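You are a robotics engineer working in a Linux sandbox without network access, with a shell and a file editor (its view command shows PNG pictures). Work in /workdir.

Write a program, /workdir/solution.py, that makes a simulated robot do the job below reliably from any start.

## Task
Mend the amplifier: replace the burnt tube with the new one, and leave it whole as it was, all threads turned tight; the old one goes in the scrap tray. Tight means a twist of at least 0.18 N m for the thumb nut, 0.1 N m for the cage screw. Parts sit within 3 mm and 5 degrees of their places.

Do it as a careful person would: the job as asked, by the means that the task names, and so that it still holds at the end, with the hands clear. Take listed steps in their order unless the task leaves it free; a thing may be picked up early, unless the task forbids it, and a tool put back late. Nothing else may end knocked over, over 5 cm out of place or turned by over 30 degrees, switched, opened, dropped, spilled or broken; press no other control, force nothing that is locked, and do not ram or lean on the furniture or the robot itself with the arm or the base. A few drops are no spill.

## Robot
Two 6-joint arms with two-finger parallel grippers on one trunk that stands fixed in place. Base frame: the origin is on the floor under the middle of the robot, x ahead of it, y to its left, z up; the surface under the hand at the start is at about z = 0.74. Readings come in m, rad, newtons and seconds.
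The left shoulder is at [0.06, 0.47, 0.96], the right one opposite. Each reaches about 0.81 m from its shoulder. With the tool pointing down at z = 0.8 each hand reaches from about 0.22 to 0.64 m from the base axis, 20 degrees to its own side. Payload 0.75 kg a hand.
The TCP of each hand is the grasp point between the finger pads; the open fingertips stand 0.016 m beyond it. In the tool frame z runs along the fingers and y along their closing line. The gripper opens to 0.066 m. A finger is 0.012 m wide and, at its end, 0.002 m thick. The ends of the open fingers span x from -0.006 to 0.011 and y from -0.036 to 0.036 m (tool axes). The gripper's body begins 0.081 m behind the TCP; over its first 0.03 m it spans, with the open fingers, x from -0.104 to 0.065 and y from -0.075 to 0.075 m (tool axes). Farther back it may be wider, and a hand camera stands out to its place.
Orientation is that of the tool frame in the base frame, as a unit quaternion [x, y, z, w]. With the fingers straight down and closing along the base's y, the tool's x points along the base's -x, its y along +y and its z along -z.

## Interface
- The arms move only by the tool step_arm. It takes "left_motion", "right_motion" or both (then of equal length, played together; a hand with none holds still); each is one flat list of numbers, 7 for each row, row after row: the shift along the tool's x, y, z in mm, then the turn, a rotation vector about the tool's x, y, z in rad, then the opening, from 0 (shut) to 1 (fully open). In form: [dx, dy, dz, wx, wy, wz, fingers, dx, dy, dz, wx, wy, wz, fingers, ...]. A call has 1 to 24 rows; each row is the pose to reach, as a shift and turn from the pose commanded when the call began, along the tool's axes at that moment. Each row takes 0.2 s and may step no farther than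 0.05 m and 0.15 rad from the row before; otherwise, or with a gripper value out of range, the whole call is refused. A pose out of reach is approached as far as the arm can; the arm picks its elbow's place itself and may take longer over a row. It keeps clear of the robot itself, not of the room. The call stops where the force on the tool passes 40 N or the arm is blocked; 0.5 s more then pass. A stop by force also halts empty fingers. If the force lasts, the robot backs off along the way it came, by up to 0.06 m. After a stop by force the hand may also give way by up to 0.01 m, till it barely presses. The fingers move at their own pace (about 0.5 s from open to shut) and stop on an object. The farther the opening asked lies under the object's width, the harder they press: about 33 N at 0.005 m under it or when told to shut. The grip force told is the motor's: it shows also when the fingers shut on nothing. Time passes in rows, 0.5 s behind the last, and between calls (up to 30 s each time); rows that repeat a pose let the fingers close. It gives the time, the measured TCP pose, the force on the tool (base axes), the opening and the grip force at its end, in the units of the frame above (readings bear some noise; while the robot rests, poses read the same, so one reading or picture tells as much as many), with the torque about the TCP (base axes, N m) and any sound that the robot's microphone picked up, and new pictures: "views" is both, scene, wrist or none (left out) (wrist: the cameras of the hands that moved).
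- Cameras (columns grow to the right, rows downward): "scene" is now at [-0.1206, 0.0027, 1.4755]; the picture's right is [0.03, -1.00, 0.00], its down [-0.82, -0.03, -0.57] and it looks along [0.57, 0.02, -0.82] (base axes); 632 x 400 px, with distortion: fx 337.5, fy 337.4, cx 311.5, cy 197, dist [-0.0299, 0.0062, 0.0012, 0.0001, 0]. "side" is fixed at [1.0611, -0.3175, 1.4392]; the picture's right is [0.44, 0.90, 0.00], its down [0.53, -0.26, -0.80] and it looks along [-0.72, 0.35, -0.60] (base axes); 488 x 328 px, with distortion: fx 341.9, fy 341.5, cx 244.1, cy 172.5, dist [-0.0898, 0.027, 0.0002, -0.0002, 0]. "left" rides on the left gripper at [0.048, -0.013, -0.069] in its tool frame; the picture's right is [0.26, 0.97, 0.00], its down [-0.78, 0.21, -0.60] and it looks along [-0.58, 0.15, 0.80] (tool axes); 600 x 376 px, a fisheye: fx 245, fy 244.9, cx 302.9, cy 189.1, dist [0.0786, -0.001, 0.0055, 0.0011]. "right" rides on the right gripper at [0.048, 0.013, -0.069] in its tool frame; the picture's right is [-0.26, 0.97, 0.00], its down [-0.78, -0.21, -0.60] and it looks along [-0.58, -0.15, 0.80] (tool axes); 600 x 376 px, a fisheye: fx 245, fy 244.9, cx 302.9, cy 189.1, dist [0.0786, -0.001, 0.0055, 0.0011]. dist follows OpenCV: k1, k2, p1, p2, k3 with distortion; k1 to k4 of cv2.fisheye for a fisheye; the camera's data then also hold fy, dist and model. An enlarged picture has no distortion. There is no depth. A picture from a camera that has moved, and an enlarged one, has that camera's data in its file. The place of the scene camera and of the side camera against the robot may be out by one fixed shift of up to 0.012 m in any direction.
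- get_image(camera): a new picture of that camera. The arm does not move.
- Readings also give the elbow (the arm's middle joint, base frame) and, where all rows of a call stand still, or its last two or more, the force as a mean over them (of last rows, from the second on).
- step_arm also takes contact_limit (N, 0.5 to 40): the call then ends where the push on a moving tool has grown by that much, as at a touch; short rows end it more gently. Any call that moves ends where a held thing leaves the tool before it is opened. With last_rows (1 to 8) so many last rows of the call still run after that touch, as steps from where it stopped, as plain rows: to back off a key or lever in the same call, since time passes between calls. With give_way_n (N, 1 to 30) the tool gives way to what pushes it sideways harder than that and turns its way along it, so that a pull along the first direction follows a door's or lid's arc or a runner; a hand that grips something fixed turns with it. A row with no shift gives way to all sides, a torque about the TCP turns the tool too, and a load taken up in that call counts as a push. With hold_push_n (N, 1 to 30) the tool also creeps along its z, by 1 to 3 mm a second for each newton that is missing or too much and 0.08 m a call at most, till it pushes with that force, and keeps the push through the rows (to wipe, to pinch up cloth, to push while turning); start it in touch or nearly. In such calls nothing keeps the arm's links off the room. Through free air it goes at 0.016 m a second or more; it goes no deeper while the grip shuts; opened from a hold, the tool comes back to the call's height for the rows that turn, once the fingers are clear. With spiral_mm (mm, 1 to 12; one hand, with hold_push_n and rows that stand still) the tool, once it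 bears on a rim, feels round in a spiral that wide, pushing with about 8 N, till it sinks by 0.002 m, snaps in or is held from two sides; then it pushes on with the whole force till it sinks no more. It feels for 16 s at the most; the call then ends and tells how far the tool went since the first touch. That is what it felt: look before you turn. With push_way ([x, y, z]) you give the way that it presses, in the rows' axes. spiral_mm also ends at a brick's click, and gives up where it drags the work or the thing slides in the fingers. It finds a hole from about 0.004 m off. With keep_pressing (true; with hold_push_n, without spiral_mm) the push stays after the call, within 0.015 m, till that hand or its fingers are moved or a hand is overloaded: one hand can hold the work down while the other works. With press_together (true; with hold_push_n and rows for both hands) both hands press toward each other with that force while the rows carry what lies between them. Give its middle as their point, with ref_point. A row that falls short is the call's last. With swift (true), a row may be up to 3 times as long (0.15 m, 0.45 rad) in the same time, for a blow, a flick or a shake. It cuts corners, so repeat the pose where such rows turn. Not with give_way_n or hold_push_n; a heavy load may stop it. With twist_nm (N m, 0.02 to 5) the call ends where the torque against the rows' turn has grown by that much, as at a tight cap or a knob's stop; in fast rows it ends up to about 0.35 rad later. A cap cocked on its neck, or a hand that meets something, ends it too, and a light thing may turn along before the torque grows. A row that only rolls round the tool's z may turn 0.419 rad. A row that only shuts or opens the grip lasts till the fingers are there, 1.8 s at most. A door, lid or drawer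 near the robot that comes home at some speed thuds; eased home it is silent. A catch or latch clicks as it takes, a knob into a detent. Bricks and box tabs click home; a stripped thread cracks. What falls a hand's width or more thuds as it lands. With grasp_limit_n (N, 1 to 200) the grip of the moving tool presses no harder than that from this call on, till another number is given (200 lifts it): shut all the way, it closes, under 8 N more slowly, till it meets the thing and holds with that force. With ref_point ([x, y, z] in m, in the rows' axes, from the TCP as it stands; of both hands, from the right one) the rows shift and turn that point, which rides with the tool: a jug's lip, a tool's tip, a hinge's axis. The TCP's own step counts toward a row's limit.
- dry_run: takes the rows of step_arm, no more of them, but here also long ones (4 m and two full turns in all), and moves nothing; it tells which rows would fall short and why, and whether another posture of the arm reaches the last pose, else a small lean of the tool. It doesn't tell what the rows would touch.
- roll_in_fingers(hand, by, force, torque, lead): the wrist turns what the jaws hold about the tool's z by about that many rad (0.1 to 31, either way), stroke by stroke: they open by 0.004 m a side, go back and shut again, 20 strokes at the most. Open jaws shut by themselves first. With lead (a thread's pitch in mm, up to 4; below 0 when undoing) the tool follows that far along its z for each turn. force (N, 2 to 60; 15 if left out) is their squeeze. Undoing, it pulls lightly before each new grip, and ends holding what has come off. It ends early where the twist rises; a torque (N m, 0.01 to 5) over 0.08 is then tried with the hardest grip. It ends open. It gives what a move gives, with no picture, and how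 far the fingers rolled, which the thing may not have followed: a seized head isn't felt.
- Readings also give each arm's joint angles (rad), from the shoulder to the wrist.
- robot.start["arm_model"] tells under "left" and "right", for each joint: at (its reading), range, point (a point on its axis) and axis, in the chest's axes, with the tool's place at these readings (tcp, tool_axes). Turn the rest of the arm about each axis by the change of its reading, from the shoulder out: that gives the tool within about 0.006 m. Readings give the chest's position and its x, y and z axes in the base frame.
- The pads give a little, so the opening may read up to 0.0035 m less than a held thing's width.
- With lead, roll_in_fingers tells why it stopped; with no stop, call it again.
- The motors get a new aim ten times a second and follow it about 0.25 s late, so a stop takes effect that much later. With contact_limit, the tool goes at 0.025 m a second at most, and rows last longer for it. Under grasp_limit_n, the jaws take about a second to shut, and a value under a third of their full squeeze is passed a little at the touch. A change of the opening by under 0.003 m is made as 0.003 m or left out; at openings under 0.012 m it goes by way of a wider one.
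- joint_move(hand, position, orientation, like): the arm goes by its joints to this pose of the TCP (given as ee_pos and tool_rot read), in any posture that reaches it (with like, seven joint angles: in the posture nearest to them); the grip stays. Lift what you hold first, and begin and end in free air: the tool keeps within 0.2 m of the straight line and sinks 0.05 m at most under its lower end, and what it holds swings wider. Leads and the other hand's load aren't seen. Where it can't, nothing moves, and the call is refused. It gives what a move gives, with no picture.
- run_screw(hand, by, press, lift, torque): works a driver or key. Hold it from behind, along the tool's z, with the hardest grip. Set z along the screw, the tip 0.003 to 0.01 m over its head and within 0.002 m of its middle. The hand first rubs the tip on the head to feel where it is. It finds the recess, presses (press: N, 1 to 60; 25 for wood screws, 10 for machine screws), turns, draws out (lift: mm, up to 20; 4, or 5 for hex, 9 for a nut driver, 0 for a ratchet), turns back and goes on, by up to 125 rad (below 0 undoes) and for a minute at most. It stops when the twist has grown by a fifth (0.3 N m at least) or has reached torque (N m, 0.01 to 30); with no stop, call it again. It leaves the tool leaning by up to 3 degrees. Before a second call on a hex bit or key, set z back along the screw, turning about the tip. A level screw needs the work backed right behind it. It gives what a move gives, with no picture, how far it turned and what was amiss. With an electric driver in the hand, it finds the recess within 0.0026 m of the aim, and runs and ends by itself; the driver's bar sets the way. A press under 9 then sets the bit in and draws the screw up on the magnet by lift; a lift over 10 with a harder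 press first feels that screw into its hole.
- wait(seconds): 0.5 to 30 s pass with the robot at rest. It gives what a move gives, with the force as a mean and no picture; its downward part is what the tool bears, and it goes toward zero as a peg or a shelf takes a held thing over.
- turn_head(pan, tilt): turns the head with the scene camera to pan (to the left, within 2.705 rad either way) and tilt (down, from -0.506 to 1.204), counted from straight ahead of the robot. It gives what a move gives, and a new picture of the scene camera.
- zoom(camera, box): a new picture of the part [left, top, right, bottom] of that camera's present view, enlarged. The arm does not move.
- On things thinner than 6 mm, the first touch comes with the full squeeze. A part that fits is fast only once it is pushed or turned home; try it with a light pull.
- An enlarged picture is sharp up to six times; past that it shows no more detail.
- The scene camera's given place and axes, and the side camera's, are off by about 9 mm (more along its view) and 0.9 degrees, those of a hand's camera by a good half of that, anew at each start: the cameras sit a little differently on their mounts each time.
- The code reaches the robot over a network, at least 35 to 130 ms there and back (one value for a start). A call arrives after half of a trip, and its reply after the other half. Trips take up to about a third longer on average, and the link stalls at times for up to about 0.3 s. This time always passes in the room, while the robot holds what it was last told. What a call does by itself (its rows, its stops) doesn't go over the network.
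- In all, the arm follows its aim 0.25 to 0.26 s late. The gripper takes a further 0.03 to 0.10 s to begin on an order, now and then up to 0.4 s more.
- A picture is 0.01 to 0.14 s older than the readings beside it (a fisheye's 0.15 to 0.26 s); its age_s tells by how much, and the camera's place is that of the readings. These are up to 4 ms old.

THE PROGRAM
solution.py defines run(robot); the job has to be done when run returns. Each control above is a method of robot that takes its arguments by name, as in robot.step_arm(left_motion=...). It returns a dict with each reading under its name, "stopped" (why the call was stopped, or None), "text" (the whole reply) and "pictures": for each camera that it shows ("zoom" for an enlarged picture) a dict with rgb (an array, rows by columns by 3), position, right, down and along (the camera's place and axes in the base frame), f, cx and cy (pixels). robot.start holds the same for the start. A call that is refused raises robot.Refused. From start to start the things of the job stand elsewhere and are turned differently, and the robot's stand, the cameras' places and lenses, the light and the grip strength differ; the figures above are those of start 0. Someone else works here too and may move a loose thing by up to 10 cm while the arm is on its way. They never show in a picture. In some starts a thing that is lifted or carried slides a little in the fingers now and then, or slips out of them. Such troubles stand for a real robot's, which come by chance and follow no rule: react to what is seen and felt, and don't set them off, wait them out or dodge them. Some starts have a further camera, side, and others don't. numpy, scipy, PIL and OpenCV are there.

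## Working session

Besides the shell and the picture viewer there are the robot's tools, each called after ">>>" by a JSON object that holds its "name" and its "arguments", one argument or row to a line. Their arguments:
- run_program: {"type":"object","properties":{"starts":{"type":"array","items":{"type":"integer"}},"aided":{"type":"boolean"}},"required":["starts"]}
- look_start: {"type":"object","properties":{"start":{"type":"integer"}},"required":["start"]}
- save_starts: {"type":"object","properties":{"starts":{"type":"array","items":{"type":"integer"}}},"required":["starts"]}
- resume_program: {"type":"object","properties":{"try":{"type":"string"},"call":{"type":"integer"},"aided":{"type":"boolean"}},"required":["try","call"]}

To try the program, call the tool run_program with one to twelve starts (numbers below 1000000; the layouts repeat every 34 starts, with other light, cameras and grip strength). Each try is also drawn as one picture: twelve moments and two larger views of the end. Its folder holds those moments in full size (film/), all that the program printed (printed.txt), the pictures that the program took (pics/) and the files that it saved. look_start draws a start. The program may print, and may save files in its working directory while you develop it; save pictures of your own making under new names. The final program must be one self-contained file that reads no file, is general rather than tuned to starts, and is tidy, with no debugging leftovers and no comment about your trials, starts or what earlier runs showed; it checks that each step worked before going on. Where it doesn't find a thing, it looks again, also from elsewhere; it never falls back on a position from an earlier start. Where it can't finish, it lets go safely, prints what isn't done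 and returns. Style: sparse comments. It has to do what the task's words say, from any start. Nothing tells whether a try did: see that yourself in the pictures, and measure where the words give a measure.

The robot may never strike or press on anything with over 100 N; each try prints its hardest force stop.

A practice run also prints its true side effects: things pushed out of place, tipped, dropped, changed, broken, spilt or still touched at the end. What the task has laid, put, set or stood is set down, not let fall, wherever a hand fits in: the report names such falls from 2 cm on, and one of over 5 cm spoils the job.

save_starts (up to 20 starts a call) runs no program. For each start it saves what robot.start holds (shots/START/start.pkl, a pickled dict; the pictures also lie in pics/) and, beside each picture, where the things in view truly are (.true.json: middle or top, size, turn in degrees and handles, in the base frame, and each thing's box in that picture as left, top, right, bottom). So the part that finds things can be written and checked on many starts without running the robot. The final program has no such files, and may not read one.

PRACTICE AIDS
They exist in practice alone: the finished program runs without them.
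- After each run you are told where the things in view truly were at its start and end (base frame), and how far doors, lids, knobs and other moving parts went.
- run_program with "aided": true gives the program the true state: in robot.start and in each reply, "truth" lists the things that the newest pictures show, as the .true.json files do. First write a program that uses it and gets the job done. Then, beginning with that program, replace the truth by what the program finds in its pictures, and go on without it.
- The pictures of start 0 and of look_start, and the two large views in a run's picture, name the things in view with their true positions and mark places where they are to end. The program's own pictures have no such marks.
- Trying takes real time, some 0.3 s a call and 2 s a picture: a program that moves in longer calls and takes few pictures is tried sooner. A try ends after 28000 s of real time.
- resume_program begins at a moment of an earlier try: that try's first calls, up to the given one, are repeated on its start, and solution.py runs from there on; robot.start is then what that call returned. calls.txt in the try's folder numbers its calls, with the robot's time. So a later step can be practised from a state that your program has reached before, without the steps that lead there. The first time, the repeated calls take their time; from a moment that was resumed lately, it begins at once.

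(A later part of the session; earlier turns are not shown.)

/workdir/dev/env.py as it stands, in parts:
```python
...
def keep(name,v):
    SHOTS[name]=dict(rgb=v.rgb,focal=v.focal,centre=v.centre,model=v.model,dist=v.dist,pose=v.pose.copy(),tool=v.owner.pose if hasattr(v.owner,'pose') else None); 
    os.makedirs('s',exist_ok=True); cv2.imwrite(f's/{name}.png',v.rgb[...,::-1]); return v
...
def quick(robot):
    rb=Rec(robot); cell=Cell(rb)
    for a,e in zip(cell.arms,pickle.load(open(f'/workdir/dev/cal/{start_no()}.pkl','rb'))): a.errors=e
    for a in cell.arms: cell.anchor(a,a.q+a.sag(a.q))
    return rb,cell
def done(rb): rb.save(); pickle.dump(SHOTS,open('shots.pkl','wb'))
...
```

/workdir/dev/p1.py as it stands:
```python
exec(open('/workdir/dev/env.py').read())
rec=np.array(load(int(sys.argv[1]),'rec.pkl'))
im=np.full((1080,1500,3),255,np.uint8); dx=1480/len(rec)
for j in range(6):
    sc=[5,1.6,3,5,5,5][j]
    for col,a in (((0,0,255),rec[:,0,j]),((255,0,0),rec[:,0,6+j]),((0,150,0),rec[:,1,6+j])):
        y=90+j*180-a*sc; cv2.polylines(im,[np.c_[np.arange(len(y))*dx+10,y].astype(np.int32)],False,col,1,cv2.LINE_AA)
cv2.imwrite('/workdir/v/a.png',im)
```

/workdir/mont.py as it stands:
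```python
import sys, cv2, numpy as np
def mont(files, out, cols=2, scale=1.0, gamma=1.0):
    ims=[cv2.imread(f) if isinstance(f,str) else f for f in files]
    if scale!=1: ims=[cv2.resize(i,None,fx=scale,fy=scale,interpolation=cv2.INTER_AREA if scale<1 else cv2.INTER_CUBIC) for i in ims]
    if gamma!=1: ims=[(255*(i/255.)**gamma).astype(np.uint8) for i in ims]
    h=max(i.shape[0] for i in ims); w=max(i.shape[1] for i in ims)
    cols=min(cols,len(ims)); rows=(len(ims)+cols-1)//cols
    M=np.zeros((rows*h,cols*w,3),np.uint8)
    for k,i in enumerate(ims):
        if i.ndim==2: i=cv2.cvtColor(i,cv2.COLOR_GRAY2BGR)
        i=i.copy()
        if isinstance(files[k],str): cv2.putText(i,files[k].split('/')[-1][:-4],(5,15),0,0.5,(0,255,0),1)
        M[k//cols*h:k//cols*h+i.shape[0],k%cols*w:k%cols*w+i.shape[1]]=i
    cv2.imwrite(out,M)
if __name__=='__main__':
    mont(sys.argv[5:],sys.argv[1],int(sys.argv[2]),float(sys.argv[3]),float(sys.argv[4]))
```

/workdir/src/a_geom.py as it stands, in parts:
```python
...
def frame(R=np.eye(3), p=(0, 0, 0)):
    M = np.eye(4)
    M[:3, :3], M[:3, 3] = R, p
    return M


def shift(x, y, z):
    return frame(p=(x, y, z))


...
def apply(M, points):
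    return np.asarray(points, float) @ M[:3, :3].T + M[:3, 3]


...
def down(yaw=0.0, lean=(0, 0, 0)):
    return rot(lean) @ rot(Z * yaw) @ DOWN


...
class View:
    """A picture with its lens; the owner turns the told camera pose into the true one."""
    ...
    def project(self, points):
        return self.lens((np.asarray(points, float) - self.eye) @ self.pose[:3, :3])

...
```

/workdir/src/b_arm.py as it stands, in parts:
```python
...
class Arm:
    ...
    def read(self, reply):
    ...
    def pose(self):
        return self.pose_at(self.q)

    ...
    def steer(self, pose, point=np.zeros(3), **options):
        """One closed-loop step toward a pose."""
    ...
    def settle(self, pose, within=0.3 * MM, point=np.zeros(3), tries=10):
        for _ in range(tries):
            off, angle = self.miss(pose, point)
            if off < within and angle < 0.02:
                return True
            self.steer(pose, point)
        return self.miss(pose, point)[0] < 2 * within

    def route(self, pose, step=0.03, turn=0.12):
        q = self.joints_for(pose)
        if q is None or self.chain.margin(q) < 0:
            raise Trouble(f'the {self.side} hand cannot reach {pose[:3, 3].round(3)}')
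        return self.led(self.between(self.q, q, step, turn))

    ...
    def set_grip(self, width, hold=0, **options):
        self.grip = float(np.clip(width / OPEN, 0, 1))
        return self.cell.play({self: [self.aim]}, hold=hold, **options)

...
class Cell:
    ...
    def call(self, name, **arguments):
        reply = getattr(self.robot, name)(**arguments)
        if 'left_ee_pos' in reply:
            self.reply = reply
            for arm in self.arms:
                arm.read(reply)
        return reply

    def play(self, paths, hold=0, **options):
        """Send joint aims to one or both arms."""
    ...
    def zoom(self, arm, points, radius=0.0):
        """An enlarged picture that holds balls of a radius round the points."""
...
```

```bash
cd /workdir; python3 dev/p1.py 8; python3 mont.py v/a.png 1 0.75 1 v/a.png
```

```text
(no output)
```

View /workdir/v/a.png

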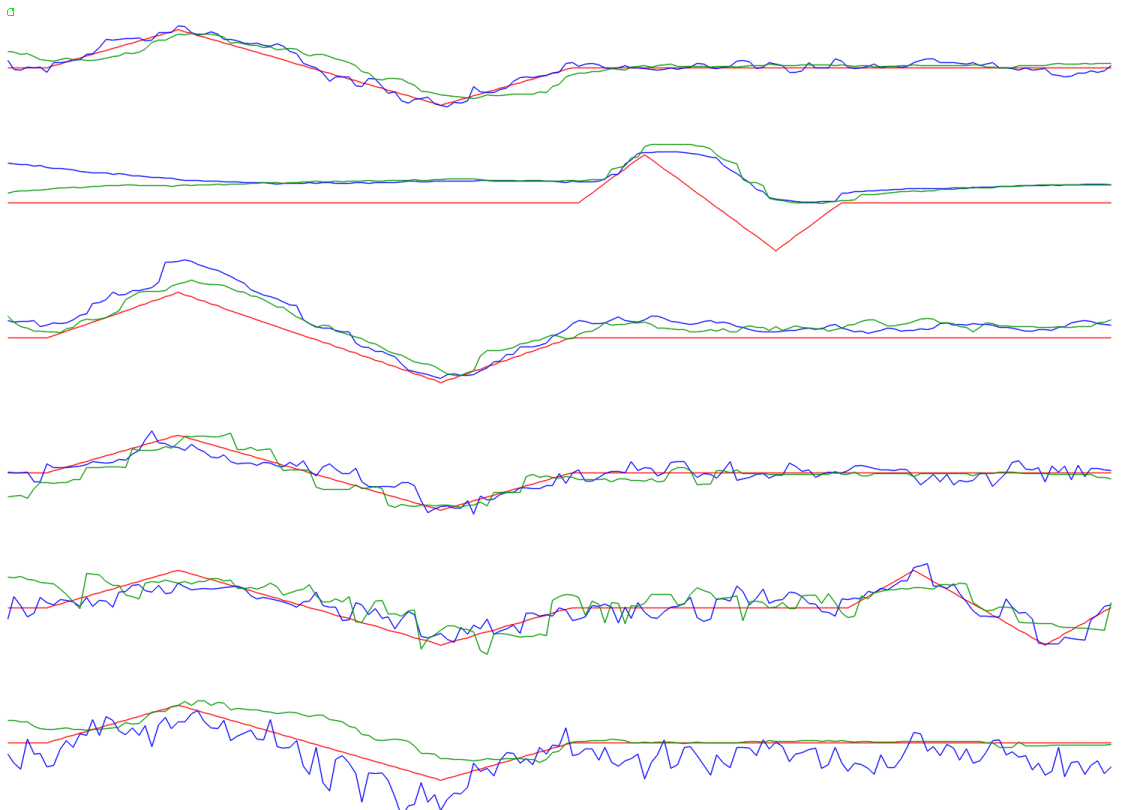

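```bash
cd /workdir; cat >> dev/env.py <<'EOF'
def scene_zoom(cell,point,radius,name,cam='scene'):
    lens=View(cell.robot.start['pictures'][cam]); uv=lens.project(np.array(point)+radius*np.vstack([lens.pose[:3,:2].T,-lens.pose[:3,:2].T]))
    r=cell.call('zoom',camera=cam,box=[int(v) for v in (*uv.min(0),*uv.max(0))]); return keep(name,View(r['pictures']['zoom']))
def extra(r):
    return ' | '.join(l for l in r['text'].split('\n') if not l.startswith(('clock','left_','right_','chest','head','left joints','right joints')))
def st(a,tag='',r=None):
    print(f'{tag:10s} t={a.cell.reply["clock"]:.0f} tip',(apply(a.pose,[0,0,0.0162])*1000).round(1),'tilt',np.degrees(a.pose[:2,2]).round(1),f'q6={a.q[5]:.2f} w={a.width*1000:.1f} sq={a.squeeze}',a.force,a.moment,(r['stopped'] or '') if r else '',extra(r) if r else '')
def tr(r,name): return [(t['centre'],t['yaw'],t['tilt']) for t in r.get('truth',[]) if t['name']==name]
EOF
cat > solution.py <<'EOF'
exec(open('/workdir/dev/env.py').read())
def run(robot):
    rb,cell=quick(robot); L,R=cell.arms
    try:
        S=np.array([0.408,0.2182,0.9205]); P=np.array([0.0005,0.0007,0.0162])
        at=lambda h,yaw=0: frame(down(yaw),S+Z*h)@shift(*-P)
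        L.grip=0.02/OPEN
        cell.play({L:L.route(at(0.04)),R:R.route(frame(down(0.5),[0.3,-0.2,1.05]))})
        L.go(at(0.008)); L.settle(at(0.008),0.5*MM,P); st(L,'above'); keep('a',cell.zoom(L,S,0.02))
        for h in (0.004,0.002,0.0005,0.0,-0.0005,-0.001):
            L.steer(at(h),P); st(L,f'h{h}')
        keep('b',cell.zoom(L,S,0.02))
        r=L.set_grip(0,hold=3); st(L,'shut',r); keep('c',cell.zoom(L,S,0.02))
        for i in range(4):
            r=cell.call('roll_in_fingers',hand='left',by=-6.28,force=40,lead=-0.8); st(L,'roll',r)
            r=cell.call('zoom',camera='left',box=[240,90,360,210]); keep(f'd{i}',View(r['pictures']['zoom'])); print(tr(r,'cage screw'))
    finally: done(rb)
EOF
```

```text
(no output)
```

>>> {"name": "run_program", "arguments": {
  "starts": [0],
  "aided": true
}}

```text
start 0: the program ran to its end; ended at 222 s after 26 calls; force stops 0; side effects: none; picture: runs/009_start0/film.png
truly, at the start (base frame, m): tube retainer bar middle [0.409, 0.134, 0.879], turned -90.0 degrees; tube cage middle [0.409, 0.11, 0.873], turned -90.0 degrees; rectifier tube middle [0.409, 0.044, 0.838], turned -90.0 degrees; tube middle [0.409, 0.098, 0.842], turned -90.0 degrees; tube middle [0.317, -0.064, 0.755], turned 11.0 degrees; thumb nut middle [0.409, 0.134, 0.893], turned -90.0 degrees; cage screw middle [0.409, 0.218, 0.916], turned -90.0 degrees; cage screw middle [0.409, 0.002, 0.916], turned -90.0 degrees; burnt tube middle [0.409, 0.17, 0.842], turned -90.0 degrees; scrap top [0.47, -0.274, 0.744], turned -108.0 degrees; tube power amplifier middle [0.445, 0.11, 0.829], turned -90.0 degrees; cross screwdriver middle [0.497, -0.129, 0.755], turned -6.0 degrees; scrap tray middle [0.47, -0.274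, 0.756], turned -108.0 degrees
truly, at the end (base frame, m): tube retainer bar middle [0.409, 0.134, 0.879], turned -90.0 degrees; tube cage middle [0.409, 0.11, 0.873], turned -90.0 degrees; rectifier tube middle [0.409, 0.044, 0.838], turned -90.0 degrees; tube middle [0.409, 0.098, 0.842], turned -90.0 degrees; tube middle [0.317, -0.064, 0.755], turned 11.0 degrees; thumb nut middle [0.409, 0.134, 0.893], turned -90.0 degrees; cage screw middle [0.408, 0.218, 0.918], turned 150.0 degrees; cage screw middle [0.409, 0.002, 0.916], turned -90.0 degrees; burnt tube middle [0.409, 0.17, 0.842], turned -90.0 degrees; scrap top [0.47, -0.274, 0.744], turned -108.0 degrees; tube power amplifier middle [0.445, 0.11, 0.829], turned -90.0 degrees; leaflet middle [0.702, 0.244, 0.873], turned -76.0 degrees; scrap tray middle [0.47, -0.274, 0.756], turned -108.0 degrees; cross screwdriver middle [0.497, -0.129, 0.755], turned -6.0 degrees
above      t=8 tip [408.5 217.3 928.9] tilt [-0.   0.1] q6=0.63 w=20.0 sq=0.0 [ 2.9 -2.6  2.5] [0.1  0.32 0.07]  
h0.004     t=8 tip [409.5 217.6 925.4] tilt [ 0.4 -0.2] q6=0.63 w=20.0 sq=0.0 [ 4.5 -4.1  4.3] [ 0.32  0.19 -0.01]  
h0.002     t=9 tip [408.2 218.2 921.7] tilt [ 0.3 -0.2] q6=0.63 w=20.0 sq=0.0 [ 5.5 -2.8  4.4] [ 0.27  0.19 -0.03]  
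h0.0005    t=10 tip [408.2 218.2 921.5] tilt [ 0.3 -0.2] q6=0.63 w=20.0 sq=0.0 [ 5.4 -2.5  3.6] [ 0.24  0.21 -0.04]  
h0.0       t=11 tip [409.1 217.3 920.1] tilt [ 0.7 -0.5] q6=0.63 w=20.0 sq=0.3 [ 5.3 -2.2  6.2] [ 0.23  0.24 -0.05]  
h-0.0005   t=11 tip [409.1 217.3 920. ] tilt [ 0.7 -0.5] q6=0.63 w=20.0 sq=0.1 [12.2 -7.2  7.2] [0.01 0.17 0.03]  
h-0.001    t=12 tip [409.1 217.3 920.1] tilt [ 0.7 -0.5] q6=0.63 w=20.0 sq=0.1 [10.4 -6.4  6.4] [ 0.13  0.31 -0.01]  
shut       t=14 tip [408.9 217.8 919.9] tilt [ 0.7 -0.4] q6=0.63 w=9.6 sq=33.2 [ 9.1 -5.   5.4] [ 0.14  0.27 -0.02]  
roll       t=56 tip [407.3 218.5 922.2] tilt [-0.5 -1.4] q6=3.06 w=8.8 sq=33.1 [-3.5  0.3 -0.5] [-0.08 -0.25  0.01] the arm has no room for the strokes fingers rolled: -2.147 | strokes: 5 | stopped: the arm has no room for the strokes
[([0.409, 0.218, 0.916], 30.0, 0), ([0.409, 0.002, 0.916], -90.0, 0)]
roll       t=82 tip [406.4 219.1 921.3] tilt [-0.8 -1.5] q6=3.06 w=8.8 sq=32.8 [-1.7 -2.1  1. ] [ 0.15 -0.17 -0.03] the arm has no room for the strokes fingers rolled: -0.716 | strokes: 3 | stopped: the arm has no room for the strokes
[([0.409, 0.218, 0.916], 74.0, 0), ([0.409, 0.002, 0.916], -90.0, 0)]
roll       t=153 tip [407.4 217.6 923.5] tilt [-1.1 -2.2] q6=2.59 w=16.0 sq=0.1 [ 5.  -3.5  2.9] [0.28 0.17 0.  ]  fingers rolled: -3.595 | strokes: 7
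[([0.408, 0.218, 0.917], -92.0, 0), ([0.409, 0.002, 0.916], -90.0, 0)]
roll       t=222 tip [407.4 218.2 923.7] tilt [-1.  -1.4] q6=3.00 w=36.0 sq=0.2 [ 1.9 -0.3  1.3] [-0.1  -0.02  0.04]  fingers rolled: -4.433 | strokes: 6
[([0.408, 0.218, 0.918], 150.0, 0), ([0.409, 0.002, 0.916], -90.0, 0)]
```

```bash
cd /workdir; d=$(ls -d runs/* | tail -1); cat $d/printed.txt | head -12; python3 mont.py v/a.png 4 0.6 0.7 $d/s/*.png
```

```text
above      t=8 tip [408.5 217.3 928.9] tilt [-0.   0.1] q6=0.63 w=20.0 sq=0.0 [ 2.9 -2.6  2.5] [0.1  0.32 0.07]  
h0.004     t=8 tip [409.5 217.6 925.4] tilt [ 0.4 -0.2] q6=0.63 w=20.0 sq=0.0 [ 4.5 -4.1  4.3] [ 0.32  0.19 -0.01]  
h0.002     t=9 tip [408.2 218.2 921.7] tilt [ 0.3 -0.2] q6=0.63 w=20.0 sq=0.0 [ 5.5 -2.8  4.4] [ 0.27  0.19 -0.03]  
h0.0005    t=10 tip [408.2 218.2 921.5] tilt [ 0.3 -0.2] q6=0.63 w=20.0 sq=0.0 [ 5.4 -2.5  3.6] [ 0.24  0.21 -0.04]  
h0.0       t=11 tip [409.1 217.3 920.1] tilt [ 0.7 -0.5] q6=0.63 w=20.0 sq=0.3 [ 5.3 -2.2  6.2] [ 0.23  0.24 -0.05]  
h-0.0005   t=11 tip [409.1 217.3 920. ] tilt [ 0.7 -0.5] q6=0.63 w=20.0 sq=0.1 [12.2 -7.2  7.2] [0.01 0.17 0.03]  
h-0.001    t=12 tip [409.1 217.3 920.1] tilt [ 0.7 -0.5] q6=0.63 w=20.0 sq=0.1 [10.4 -6.4  6.4] [ 0.13  0.31 -0.01]  
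shut       t=14 tip [408.9 217.8 919.9] tilt [ 0.7 -0.4] q6=0.63 w=9.6 sq=33.2 [ 9.1 -5.   5.4] [ 0.14  0.27 -0.02]  
roll       t=56 tip [407.3 218.5 922.2] tilt [-0.5 -1.4] q6=3.06 w=8.8 sq=33.1 [-3.5  0.3 -0.5] [-0.08 -0.25  0.01] the arm has no room for the strokes fingers rolled: -2.147 | strokes: 5 | stopped: the arm has no room for the strokes
[([0.409, 0.218, 0.916], 30.0, 0), ([0.409, 0.002, 0.916], -90.0, 0)]
roll       t=82 tip [406.4 219.1 921.3] tilt [-0.8 -1.5] q6=3.06 w=8.8 sq=32.8 [-1.7 -2.1  1. ] [ 0.15 -0.17 -0.03] the arm has no room for the strokes fingers rolled: -0.716 | strokes: 3 | stopped: the arm has no room for the strokes
[([0.409, 0.218, 0.916], 74.0, 0), ([0.409, 0.002, 0.916], -90.0, 0)]
```

View /workdir/v/a.png

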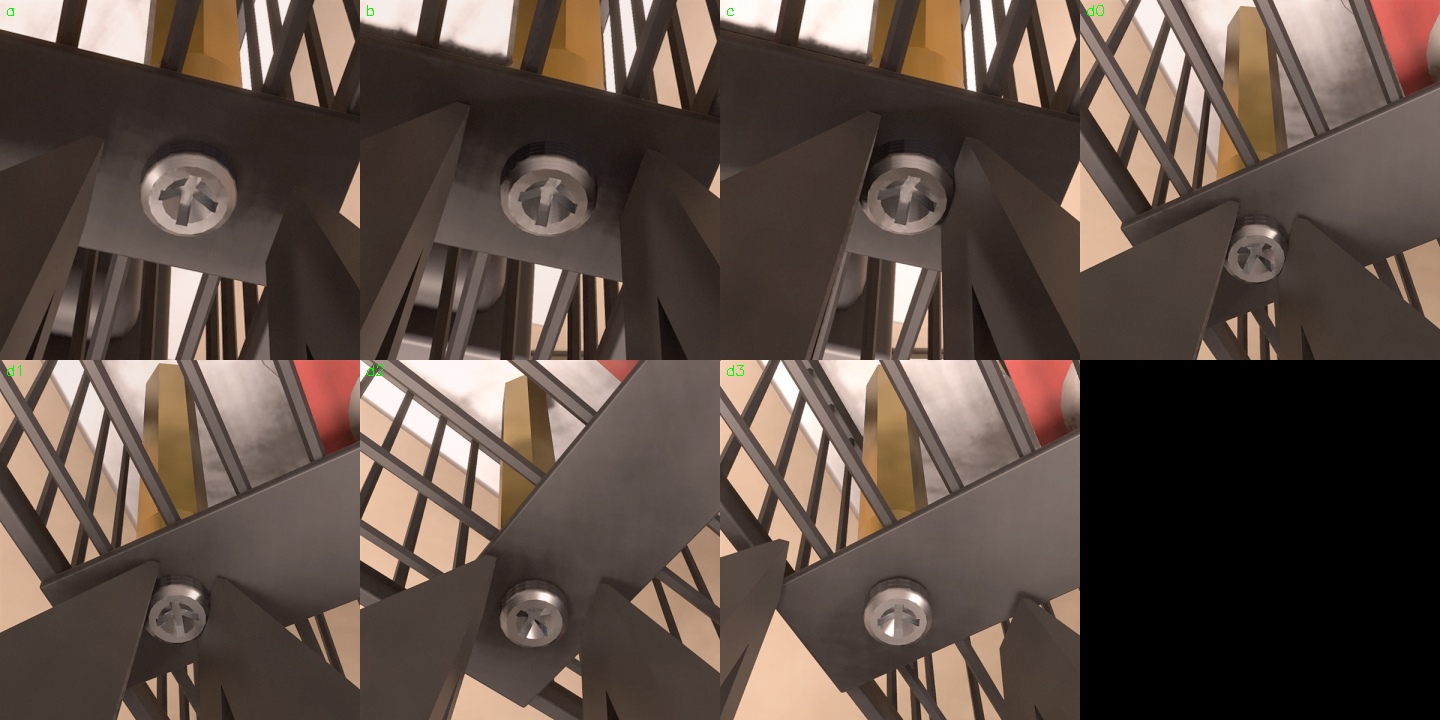

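```bash
cd /workdir; ls; wc -l src/* dev/*.py; cat src/a_geom.py
```

```text
__pycache__
dev
mont.py
pics
runs
shots
solution.py
src
start0
v
  182 src/a_geom.py
  258 src/b_arm.py
   76 src/c_calib.py
   35 dev/ba.py
  102 dev/base.py
   35 dev/design.py
   75 dev/env.py
   26 dev/fit.py
   18 dev/fric.py
   17 dev/fric2.py
   24 dev/lag.py
   23 dev/m1.py
    8 dev/p1.py
   43 dev/sfm.py
    7 dev/t_cal.py
  929 total
"""Swap the burnt tube of a caged amplifier with two light arms and their cameras."""
import cv2
import numpy as np
from scipy import ndimage
from scipy.optimize import least_squares
from scipy.spatial.transform import Rotation

MM = 0.001
X, Y, Z = np.eye(3)
DOWN = np.diag([-1.0, 1.0, -1.0])


class Trouble(Exception):
    """A step that cannot be finished."""


# ---------------------------------------------------------------- geometry

def rot(v):
    return cv2.Rodrigues(np.asarray(v, float))[0]


def rotvec(R):
    return Rotation.from_matrix(R).as_rotvec()


def frame(R=np.eye(3), p=(0, 0, 0)):
    M = np.eye(4)
    M[:3, :3], M[:3, 3] = R, p
    return M


def shift(x, y, z):
    return frame(p=(x, y, z))


def inv(M):
    return frame(M[:3, :3].T, -M[:3, :3].T @ M[:3, 3])


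def apply(M, points):
    return np.asarray(points, float) @ M[:3, :3].T + M[:3, 3]


def unit(v):
    v = np.asarray(v, float)
    return v / (np.linalg.norm(v, axis=-1, keepdims=True) + 1e-12)


def norm(v):
    return np.linalg.norm(v, axis=-1)


def wrap(angle, period=2 * np.pi):
    return (angle + period / 2) % period - period / 2


def square_up(R):
    u, _, vt = np.linalg.svd(R)
    return u @ vt


def moved(M, step):
    return frame(M[:3, :3], M[:3, 3] + step)


def nudged(M, twist):
    """M shifted by twist[:3] and turned about its own origin by twist[3:], in base axes."""
    return frame(rot(twist[3:]) @ M[:3, :3], M[:3, 3] + twist[:3])


def gap(A, B):
    """The twist that takes A to B."""
    return np.r_[B[:3, 3] - A[:3, 3], rotvec(B[:3, :3] @ A[:3, :3].T)]


def about(point, turn):
    R = rot(turn)
    return frame(R, point - R @ point)


def swing(a, b):
    """The shortest rotation vector that takes direction a to direction b."""
    a, b = unit(a), unit(b)
    c = np.cross(a, b)
    return unit(c) * np.arctan2(norm(c), a @ b)


def heading(v):
    return np.arctan2(v[1], v[0])


def level(angle):
    return np.array([np.cos(angle), np.sin(angle), 0.0])


def flat_pose(x, y, z, yaw):
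    return frame(rot(Z * yaw), (x, y, z))


def down(yaw=0.0, lean=(0, 0, 0)):
    return rot(lean) @ rot(Z * yaw) @ DOWN


def meet(origins, directions):
    """The point nearest to a set of rays."""
    A = np.eye(3) - directions[:, :, None] * directions[:, None, :]
    return np.linalg.solve(A.sum(0) + 1e-9 * np.eye(3), np.einsum('nij,nj->i', A, origins))


# ---------------------------------------------------------------- pictures

class View:
    """A picture with its lens; the owner turns the told camera pose into the true one."""

    def __init__(self, picture, owner=None, joints=None):
        self.rgb = picture['rgb']
        self.size = np.array(self.rgb.shape[1::-1])
        self.focal = np.array([picture['f'], picture.get('fy', picture['f'])])
        self.centre = np.array([picture['cx'], picture['cy']])
        self.model, self.dist = picture.get('model'), picture.get('dist')
        axes = np.array([picture['right'], picture['down'], picture['along']]).T
        self.told = frame(square_up(axes), picture['position'])
        self.owner, self.joints = owner, joints
        self.grey = cv2.cvtColor(self.rgb, cv2.COLOR_RGB2GRAY).astype(np.float32)
        self.cache = {}
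        self.update()

    def update(self):
        self.pose = self.owner.camera_pose(self) if self.owner else self.told
        self.eye = self.pose[:3, 3]

    def lens(self, P):
        k = self.dist
        if self.model == 'fisheye':
            r = np.hypot(P[..., 0], P[..., 1]) + 1e-12
            t = np.arctan2(r, P[..., 2])
            xy = P[..., :2] * (t * np.polyval([*k[::-1], 1], t * t) / r)[..., None]
        else:
            xy = P[..., :2] / np.maximum(P[..., 2:], 1e-4)
            if self.model == 'radial':
                x, y = xy[..., 0], xy[..., 1]
                r2 = np.minimum(x * x + y * y, 2.5)
                s = 1 + r2 * (k[0] + r2 * (k[1] + r2 * k[4]))
                xy = np.stack([x * s + 2 * k[2] * x * y + k[3] * (r2 + 2 * x * x),
                               y * s + k[2] * (r2 + 2 * y * y) + 2 * k[3] * x * y], -1)
        return xy * self.focal + self.centre

    def bearings(self, uv):
        uv = np.asarray(uv, float)
        xy = (uv - self.centre) / self.focal
        if self.model == 'fisheye':
            t = np.linspace(0, 1.7, 600)
            t = np.interp(norm(xy), t * np.polyval([*self.dist[::-1], 1], t * t), t)[..., None]
            return np.concatenate([unit(xy) * np.sin(t), np.cos(t)], -1)
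        P = np.concatenate([xy, np.ones_like(xy[..., :1])], -1)
        for _ in range(8 if self.model else 0):
            P[..., :2] += (uv - self.lens(P)) / self.focal
        return unit(P)

    def project(self, points):
        return self.lens((np.asarray(points, float) - self.eye) @ self.pose[:3, :3])

    def rays(self, uv):
        return self.bearings(uv) @ self.pose[:3, :3].T

    def on_plane(self, uv, z):
        d = self.rays(uv)
        return self.eye + d * ((z - self.eye[2]) / d[..., 2:])

    def inside(self, uv, margin=2):
        ok = np.all((uv >= margin) & (uv <= self.size - 1 - margin), axis=-1)
        if self.model == 'fisheye':
            ok &= norm(uv - self.centre) < 0.49 * self.size[0] - margin
        return ok

    def sample(self, image, uv):
        flat = np.asarray(uv, np.float32).reshape(-1, 2)
        count = len(flat)
        flat = np.concatenate([flat, np.zeros((-count % 512 + 512, 2), np.float32)]).reshape(-1, 512, 2)
        out = cv2.remap(image, flat, None, cv2.INTER_LINEAR, borderMode=cv2.BORDER_REPLICATE)
        return out.reshape(-1, *image.shape[2:])[:count].reshape(*np.shape(uv)[:-1], *image.shape[2:])
```

```bash
cd /workdir; cat src/b_arm.py
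```

```text
# ---------------------------------------------------------------- arms

JOINTS = [0, 1, 3, 4, 5, 6]
OPEN = 0.066
BAND = np.array([2.2, 15.5, 6.5, 2.0, 3.0, 2.5]) * MM       # half the dead band of each joint, rad
STIFFNESS = np.array([52.0, 125.0, 220.0, 20.0, 55.0, 10.0])  # N m per rad


class Chain:
    """Kinematics of one arm."""

    def __init__(self, start, side):
        model = start['arm_model'][side]
        chest = frame(np.array(start['chest axes']).T, start['chest position'])
        self.zero = np.array(model['at'])[JOINTS]
        self.points = apply(chest, np.array(model['point'])[JOINTS])
        self.axes = unit(np.array(model['axis'])[JOINTS] @ chest[:3, :3].T)
        self.tool = chest @ frame(square_up(np.array(model['tool_axes']).T), model['tcp'])
        self.low, self.high = np.array(model['range'])[JOINTS].T
        upper, fore = self.points[2] - self.points[1], self.points[4] - self.points[2]
        self.straight = self.zero[2] - swing(upper, fore) @ self.axes[2]

    def links(self, q):
        M, points, axes = np.eye(4), [], []
        for point, axis, turn in zip(self.points, self.axes, q - self.zero):
            points.append(apply(M, point))
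            axes.append(M[:3, :3] @ axis)
            M = M @ about(point, axis * turn)
        return M @ self.tool, np.array(points), np.array(axes)

    def forward(self, q):
        return self.links(q)[0]

    def jacobian(self, q):
        M, points, axes = self.links(q)
        return M, np.vstack([np.cross(axes, M[:3, 3] - points).T, axes.T])

    def solve(self, pose, q):
        q = np.array(q, float)
        for _ in range(40):
            M, J = self.jacobian(q)
            error = gap(M, pose)
            if np.abs(error).max() < 1e-6:
                return q
            step = np.linalg.solve(J.T @ J + 1e-6 * np.eye(6), J.T @ error)
            q += step / max(1, np.abs(step).max() / 0.3)
            q[2] = max(q[2], self.straight + 0.02)
        return None

    def guess(self, pose):
        """Joints for a pose, elbow up and wrist bent down; None if out of reach."""
        _, points, _ = self.links(self.zero)
        wrist = apply(pose, apply(inv(self.tool), points[4]))
        q = np.array([self.zero[0], 0.3, 1.2, 0.0, 1.4, 0.0])
        q[0] += wrap(heading(wrist - points[1]) - heading(points[4] - points[1])) * self.axes[0, 2]
        M = self.forward(q)
        tilt = rot(swing(M[:3, 2], pose[:3, 2])) @ M[:3, :3]
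        q[5] = rotvec(pose[:3, :3] @ tilt.T) @ pose[:3, 2] * np.sign(self.axes[5] @ self.tool[:3, 2])
        q = self.solve(pose, q)
        if q is not None:
            q[5] = wrap(q[5])
        return q

    def margin(self, q):
        if q is None:
            return -1.0
        return min((q - self.low).min(), (self.high - q).min(), q[2] - self.straight - 0.12, q[4] - 0.2)


class Arm:
    """One arm. Joint values are those that are read; poses are true ones."""

    def __init__(self, cell, side):
        self.cell, self.side = cell, side
        self.sign = 1 if side == 'left' else -1
        self.chain = Chain(cell.robot.start, side)
        self.errors = np.zeros(12)
        self.grip = 1.0
        self.load = np.zeros(3)
        self.read(cell.robot.start)
        self.aim = self.q.copy()
        self.lens = View(cell.robot.start['pictures'][side])
        self.eye = inv(self.chain.tool) @ self.lens.told

    def read(self, reply):
        get = lambda name: np.array(reply[f'{self.side}_{name}'], float)
        q = get('joint angles')[JOINTS]
        M, J = self.chain.jacobian(q)
        told = frame(Rotation.from_quat(get('tool_rot')).as_matrix(), get('ee_pos'))
        weight = np.array([1 / 0.0001] * 3 + [1 / 0.0007] * 3)
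        A = np.vstack([J * weight[:, None], np.eye(6) / 0.0008])
        self.q = q + np.linalg.lstsq(A, np.r_[gap(M, told) * weight, np.zeros(6)], rcond=None)[0]
        self.width, self.squeeze = float(get('gripper_width')), float(get('grip_force'))
        self.force, self.moment = get('ft_force'), get('moment')

    def pose_at(self, q):
        return self.chain.forward(q + self.errors[:6])

    @property
    def pose(self):
        return self.pose_at(self.q)

    @property
    def mount(self):
        return self.eye @ frame(rot(self.errors[9:]), self.errors[6:9])

    def camera_pose(self, view):
        correction = self.pose_at(view.joints) @ inv(self.chain.forward(view.joints))
        return correction @ view.told @ frame(rot(self.errors[9:]), self.errors[6:9])

    def joints_for(self, pose, near=None):
        q = self.chain.guess(pose) if near is None else self.chain.solve(pose, near + self.errors[:6])
        return None if q is None else q - self.errors[:6]

    def rows(self, aims, grips):
        back, out = inv(self.chain.forward(self.aim)), []
        for q, grip in zip(aims, np.broadcast_to(grips, len(aims))):
            M = back @ self.chain.forward(q)
            out += [*(M[:3, 3] / MM), *rotvec(M[:3, :3]), grip]
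        return [float(v) for v in out]

    def sag(self, q, load=None, point=(0, 0, 0)):
        """How far the aim lies off the joints at rest while the tool exerts a force."""
        M, points, axes = self.chain.links(q + self.errors[:6])
        hand = (points[4] + M[:3, 3]) / 2
        lever = lambda j, at: np.cross(at - points[j], -Z) @ axes[j]
        sag = -np.array([0, 0.033 * (lever(1, points[2]) + lever(1, hand)), 0.02 * lever(2, hand),
                         0.06 * lever(3, hand), 0.03 * lever(4, hand), 0])
        load = self.load if load is None else self.load + load
        return sag + np.cross(axes, apply(M, point) - points) @ load / STIFFNESS

    def led(self, path, load=None):
        """Aims that lead the joints along a path through their friction."""
        aims, last, lead = [], self.q, np.clip(self.aim - self.q - self.sag(self.q), -BAND, BAND)
        for q in path:
            lead = np.clip(lead + 4 * (q - last), -BAND, BAND)
            aims.append(q + self.sag(q, load) + lead)
            last = q
        return aims

    def correction(self, pose, point):
        """The joint move toward a pose; the sticky shoulder stays out of small ones."""
        q = self.q.copy()
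        free = np.ones(6, bool)
        for attempt in range(4):
            M, J = self.chain.jacobian(q + self.errors[:6])
            lever = M[:3, :3] @ point
            J[:3] += np.cross(J[3:].T, lever).T
            error = gap(M @ shift(*point), pose @ shift(*point))
            weight = np.array([1, 1, 1, 0.03, 0.03, 0.03])
            A = np.vstack([J[:, free] * weight[:, None], 0.004 * np.eye(free.sum())])
            q[free] += np.linalg.lstsq(A, np.r_[error * weight, np.zeros(free.sum())], rcond=None)[0]
            if attempt == 1 and abs(q[1] - self.q[1]) < 0.012:
                q[1], free[1] = self.q[1], False
        return q - self.q

    def steer(self, pose, point=np.zeros(3), **options):
        """One closed-loop step toward a pose."""
        move = self.correction(pose, point)
        sag = self.sag(self.q)
        lead = self.aim - self.q - sag
        way = np.sign(move) * (np.abs(move) > [0.0002, 0.001, 0.0003, 0.0004, 0.0004, 0.002])
        lead = np.where(way == 0, np.clip(lead, -np.array([9, 0.4, 0.7, 9, 9, 9]) * BAND, np.array([9, 0.4, 0.7, 9, 9, 9]) * BAND),
                        way * np.maximum(way * lead, 0.6 * BAND))
        aim = self.q + sag + lead + move * (way != 0)
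        return self.cell.play({self: self.between(self.aim, aim, 0.012, 0.06)}, **options)

    def miss(self, pose, point=np.zeros(3)):
        error = gap(self.pose @ shift(*point), pose @ shift(*point))
        return norm(error[:3]), norm(error[3:])

    def settle(self, pose, within=0.3 * MM, point=np.zeros(3), tries=10):
        for _ in range(tries):
            off, angle = self.miss(pose, point)
            if off < within and angle < 0.02:
                return True
            self.steer(pose, point)
        return self.miss(pose, point)[0] < 2 * within

    def route(self, pose, step=0.03, turn=0.12):
        q = self.joints_for(pose)
        if q is None or self.chain.margin(q) < 0:
            raise Trouble(f'the {self.side} hand cannot reach {pose[:3, 3].round(3)}')
        return self.led(self.between(self.q, q, step, turn))

    def go(self, pose, step=0.03, **options):
        return self.cell.play({self: self.route(pose, step)}, **options)

    def set_grip(self, width, hold=0, **options):
        self.grip = float(np.clip(width / OPEN, 0, 1))
        return self.cell.play({self: [self.aim]}, hold=hold, **options)

    def between(self, a, b, step=0.03, turn=0.12):
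        """Joint values along the straight line from joints a to joints b."""
        A, B = self.chain.forward(a), self.chain.forward(b)
        count = max(norm(B[:3, 3] - A[:3, 3]) / step, np.abs(b - a).max() / turn, 1)
        while True:
            path, last = [], A
            for t in np.linspace(0, 1, int(np.ceil(count)) + 1)[1:]:
                q = a + (b - a) * t
                line = frame(self.chain.forward(q)[:3, :3], A[:3, 3] + (B[:3, 3] - A[:3, 3]) * t)
                exact = self.chain.solve(line, q)
                path.append(exact if self.chain.margin(exact) > 0 else q)
            poses = [A] + [self.chain.forward(q) for q in path]
            steps = np.array([gap(P, Q) for P, Q in zip(poses, poses[1:])])
            if norm(steps[:, :3]).max() < 0.034 and norm(steps[:, 3:]).max() < 0.125:
                return path
            count *= 1.25


class Cell:
    """The robot: both arms and the head camera."""

    def __init__(self, robot):
        self.robot = robot
        self.arms = self.left, self.right = Arm(self, 'left'), Arm(self, 'right')

    def call(self, name, **arguments):
        reply = getattr(self.robot, name)(**arguments)
        if 'left_ee_pos' in reply:
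            self.reply = reply
            for arm in self.arms:
                arm.read(reply)
        return reply

    def play(self, paths, hold=0, **options):
        """Send joint aims to one or both arms."""
        length = max(len(p) for p in paths.values()) + hold
        paths = {arm: list(p) + [p[-1]] * (length - len(p)) for arm, p in paths.items()}
        for i in range(0, length, 24):
            rows = {f'{arm.side}_motion': arm.rows(p[i:i + 24], arm.grip) for arm, p in paths.items()}
            reply = self.call('step_arm', **rows, **options)
            for arm, p in paths.items():
                arm.aim = p[i:i + 24][-1].copy()
        return reply

    def anchor(self, arm, q):
        """Give the arm an absolute aim, so that the aim is known again."""
        M = arm.chain.forward(q)
        self.call('joint_move', hand=arm.side, position=M[:3, 3].tolist(),
                  orientation=Rotation.from_matrix(M[:3, :3]).as_quat().tolist(), like=np.insert(q, 2, 0).tolist())
        arm.aim = q.copy()

    def look(self, arm):
        return View(self.call('get_image', camera=arm.side)['pictures'][arm.side], arm, arm.q.copy())

    def zoom(self, arm, points, radius=0.0):
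        """An enlarged picture that holds balls of a radius round the points."""
        lens = arm.lens
        eye = arm.pose @ arm.mount
        points = np.atleast_2d(points)[:, None] + radius * np.vstack([eye[:3, :2].T, -eye[:3, :2].T])
        uv = lens.lens(apply(inv(eye), points.reshape(-1, 3)))
        low, high = np.clip(uv.min(0), 0, lens.size - 30), np.clip(uv.max(0), 30, lens.size)
        high = np.maximum(high, low + 30)
        reply = self.call('zoom', camera=arm.side, box=[int(v) for v in (*low, *high)])
        return View(reply['pictures']['zoom'], arm, arm.q.copy())
```

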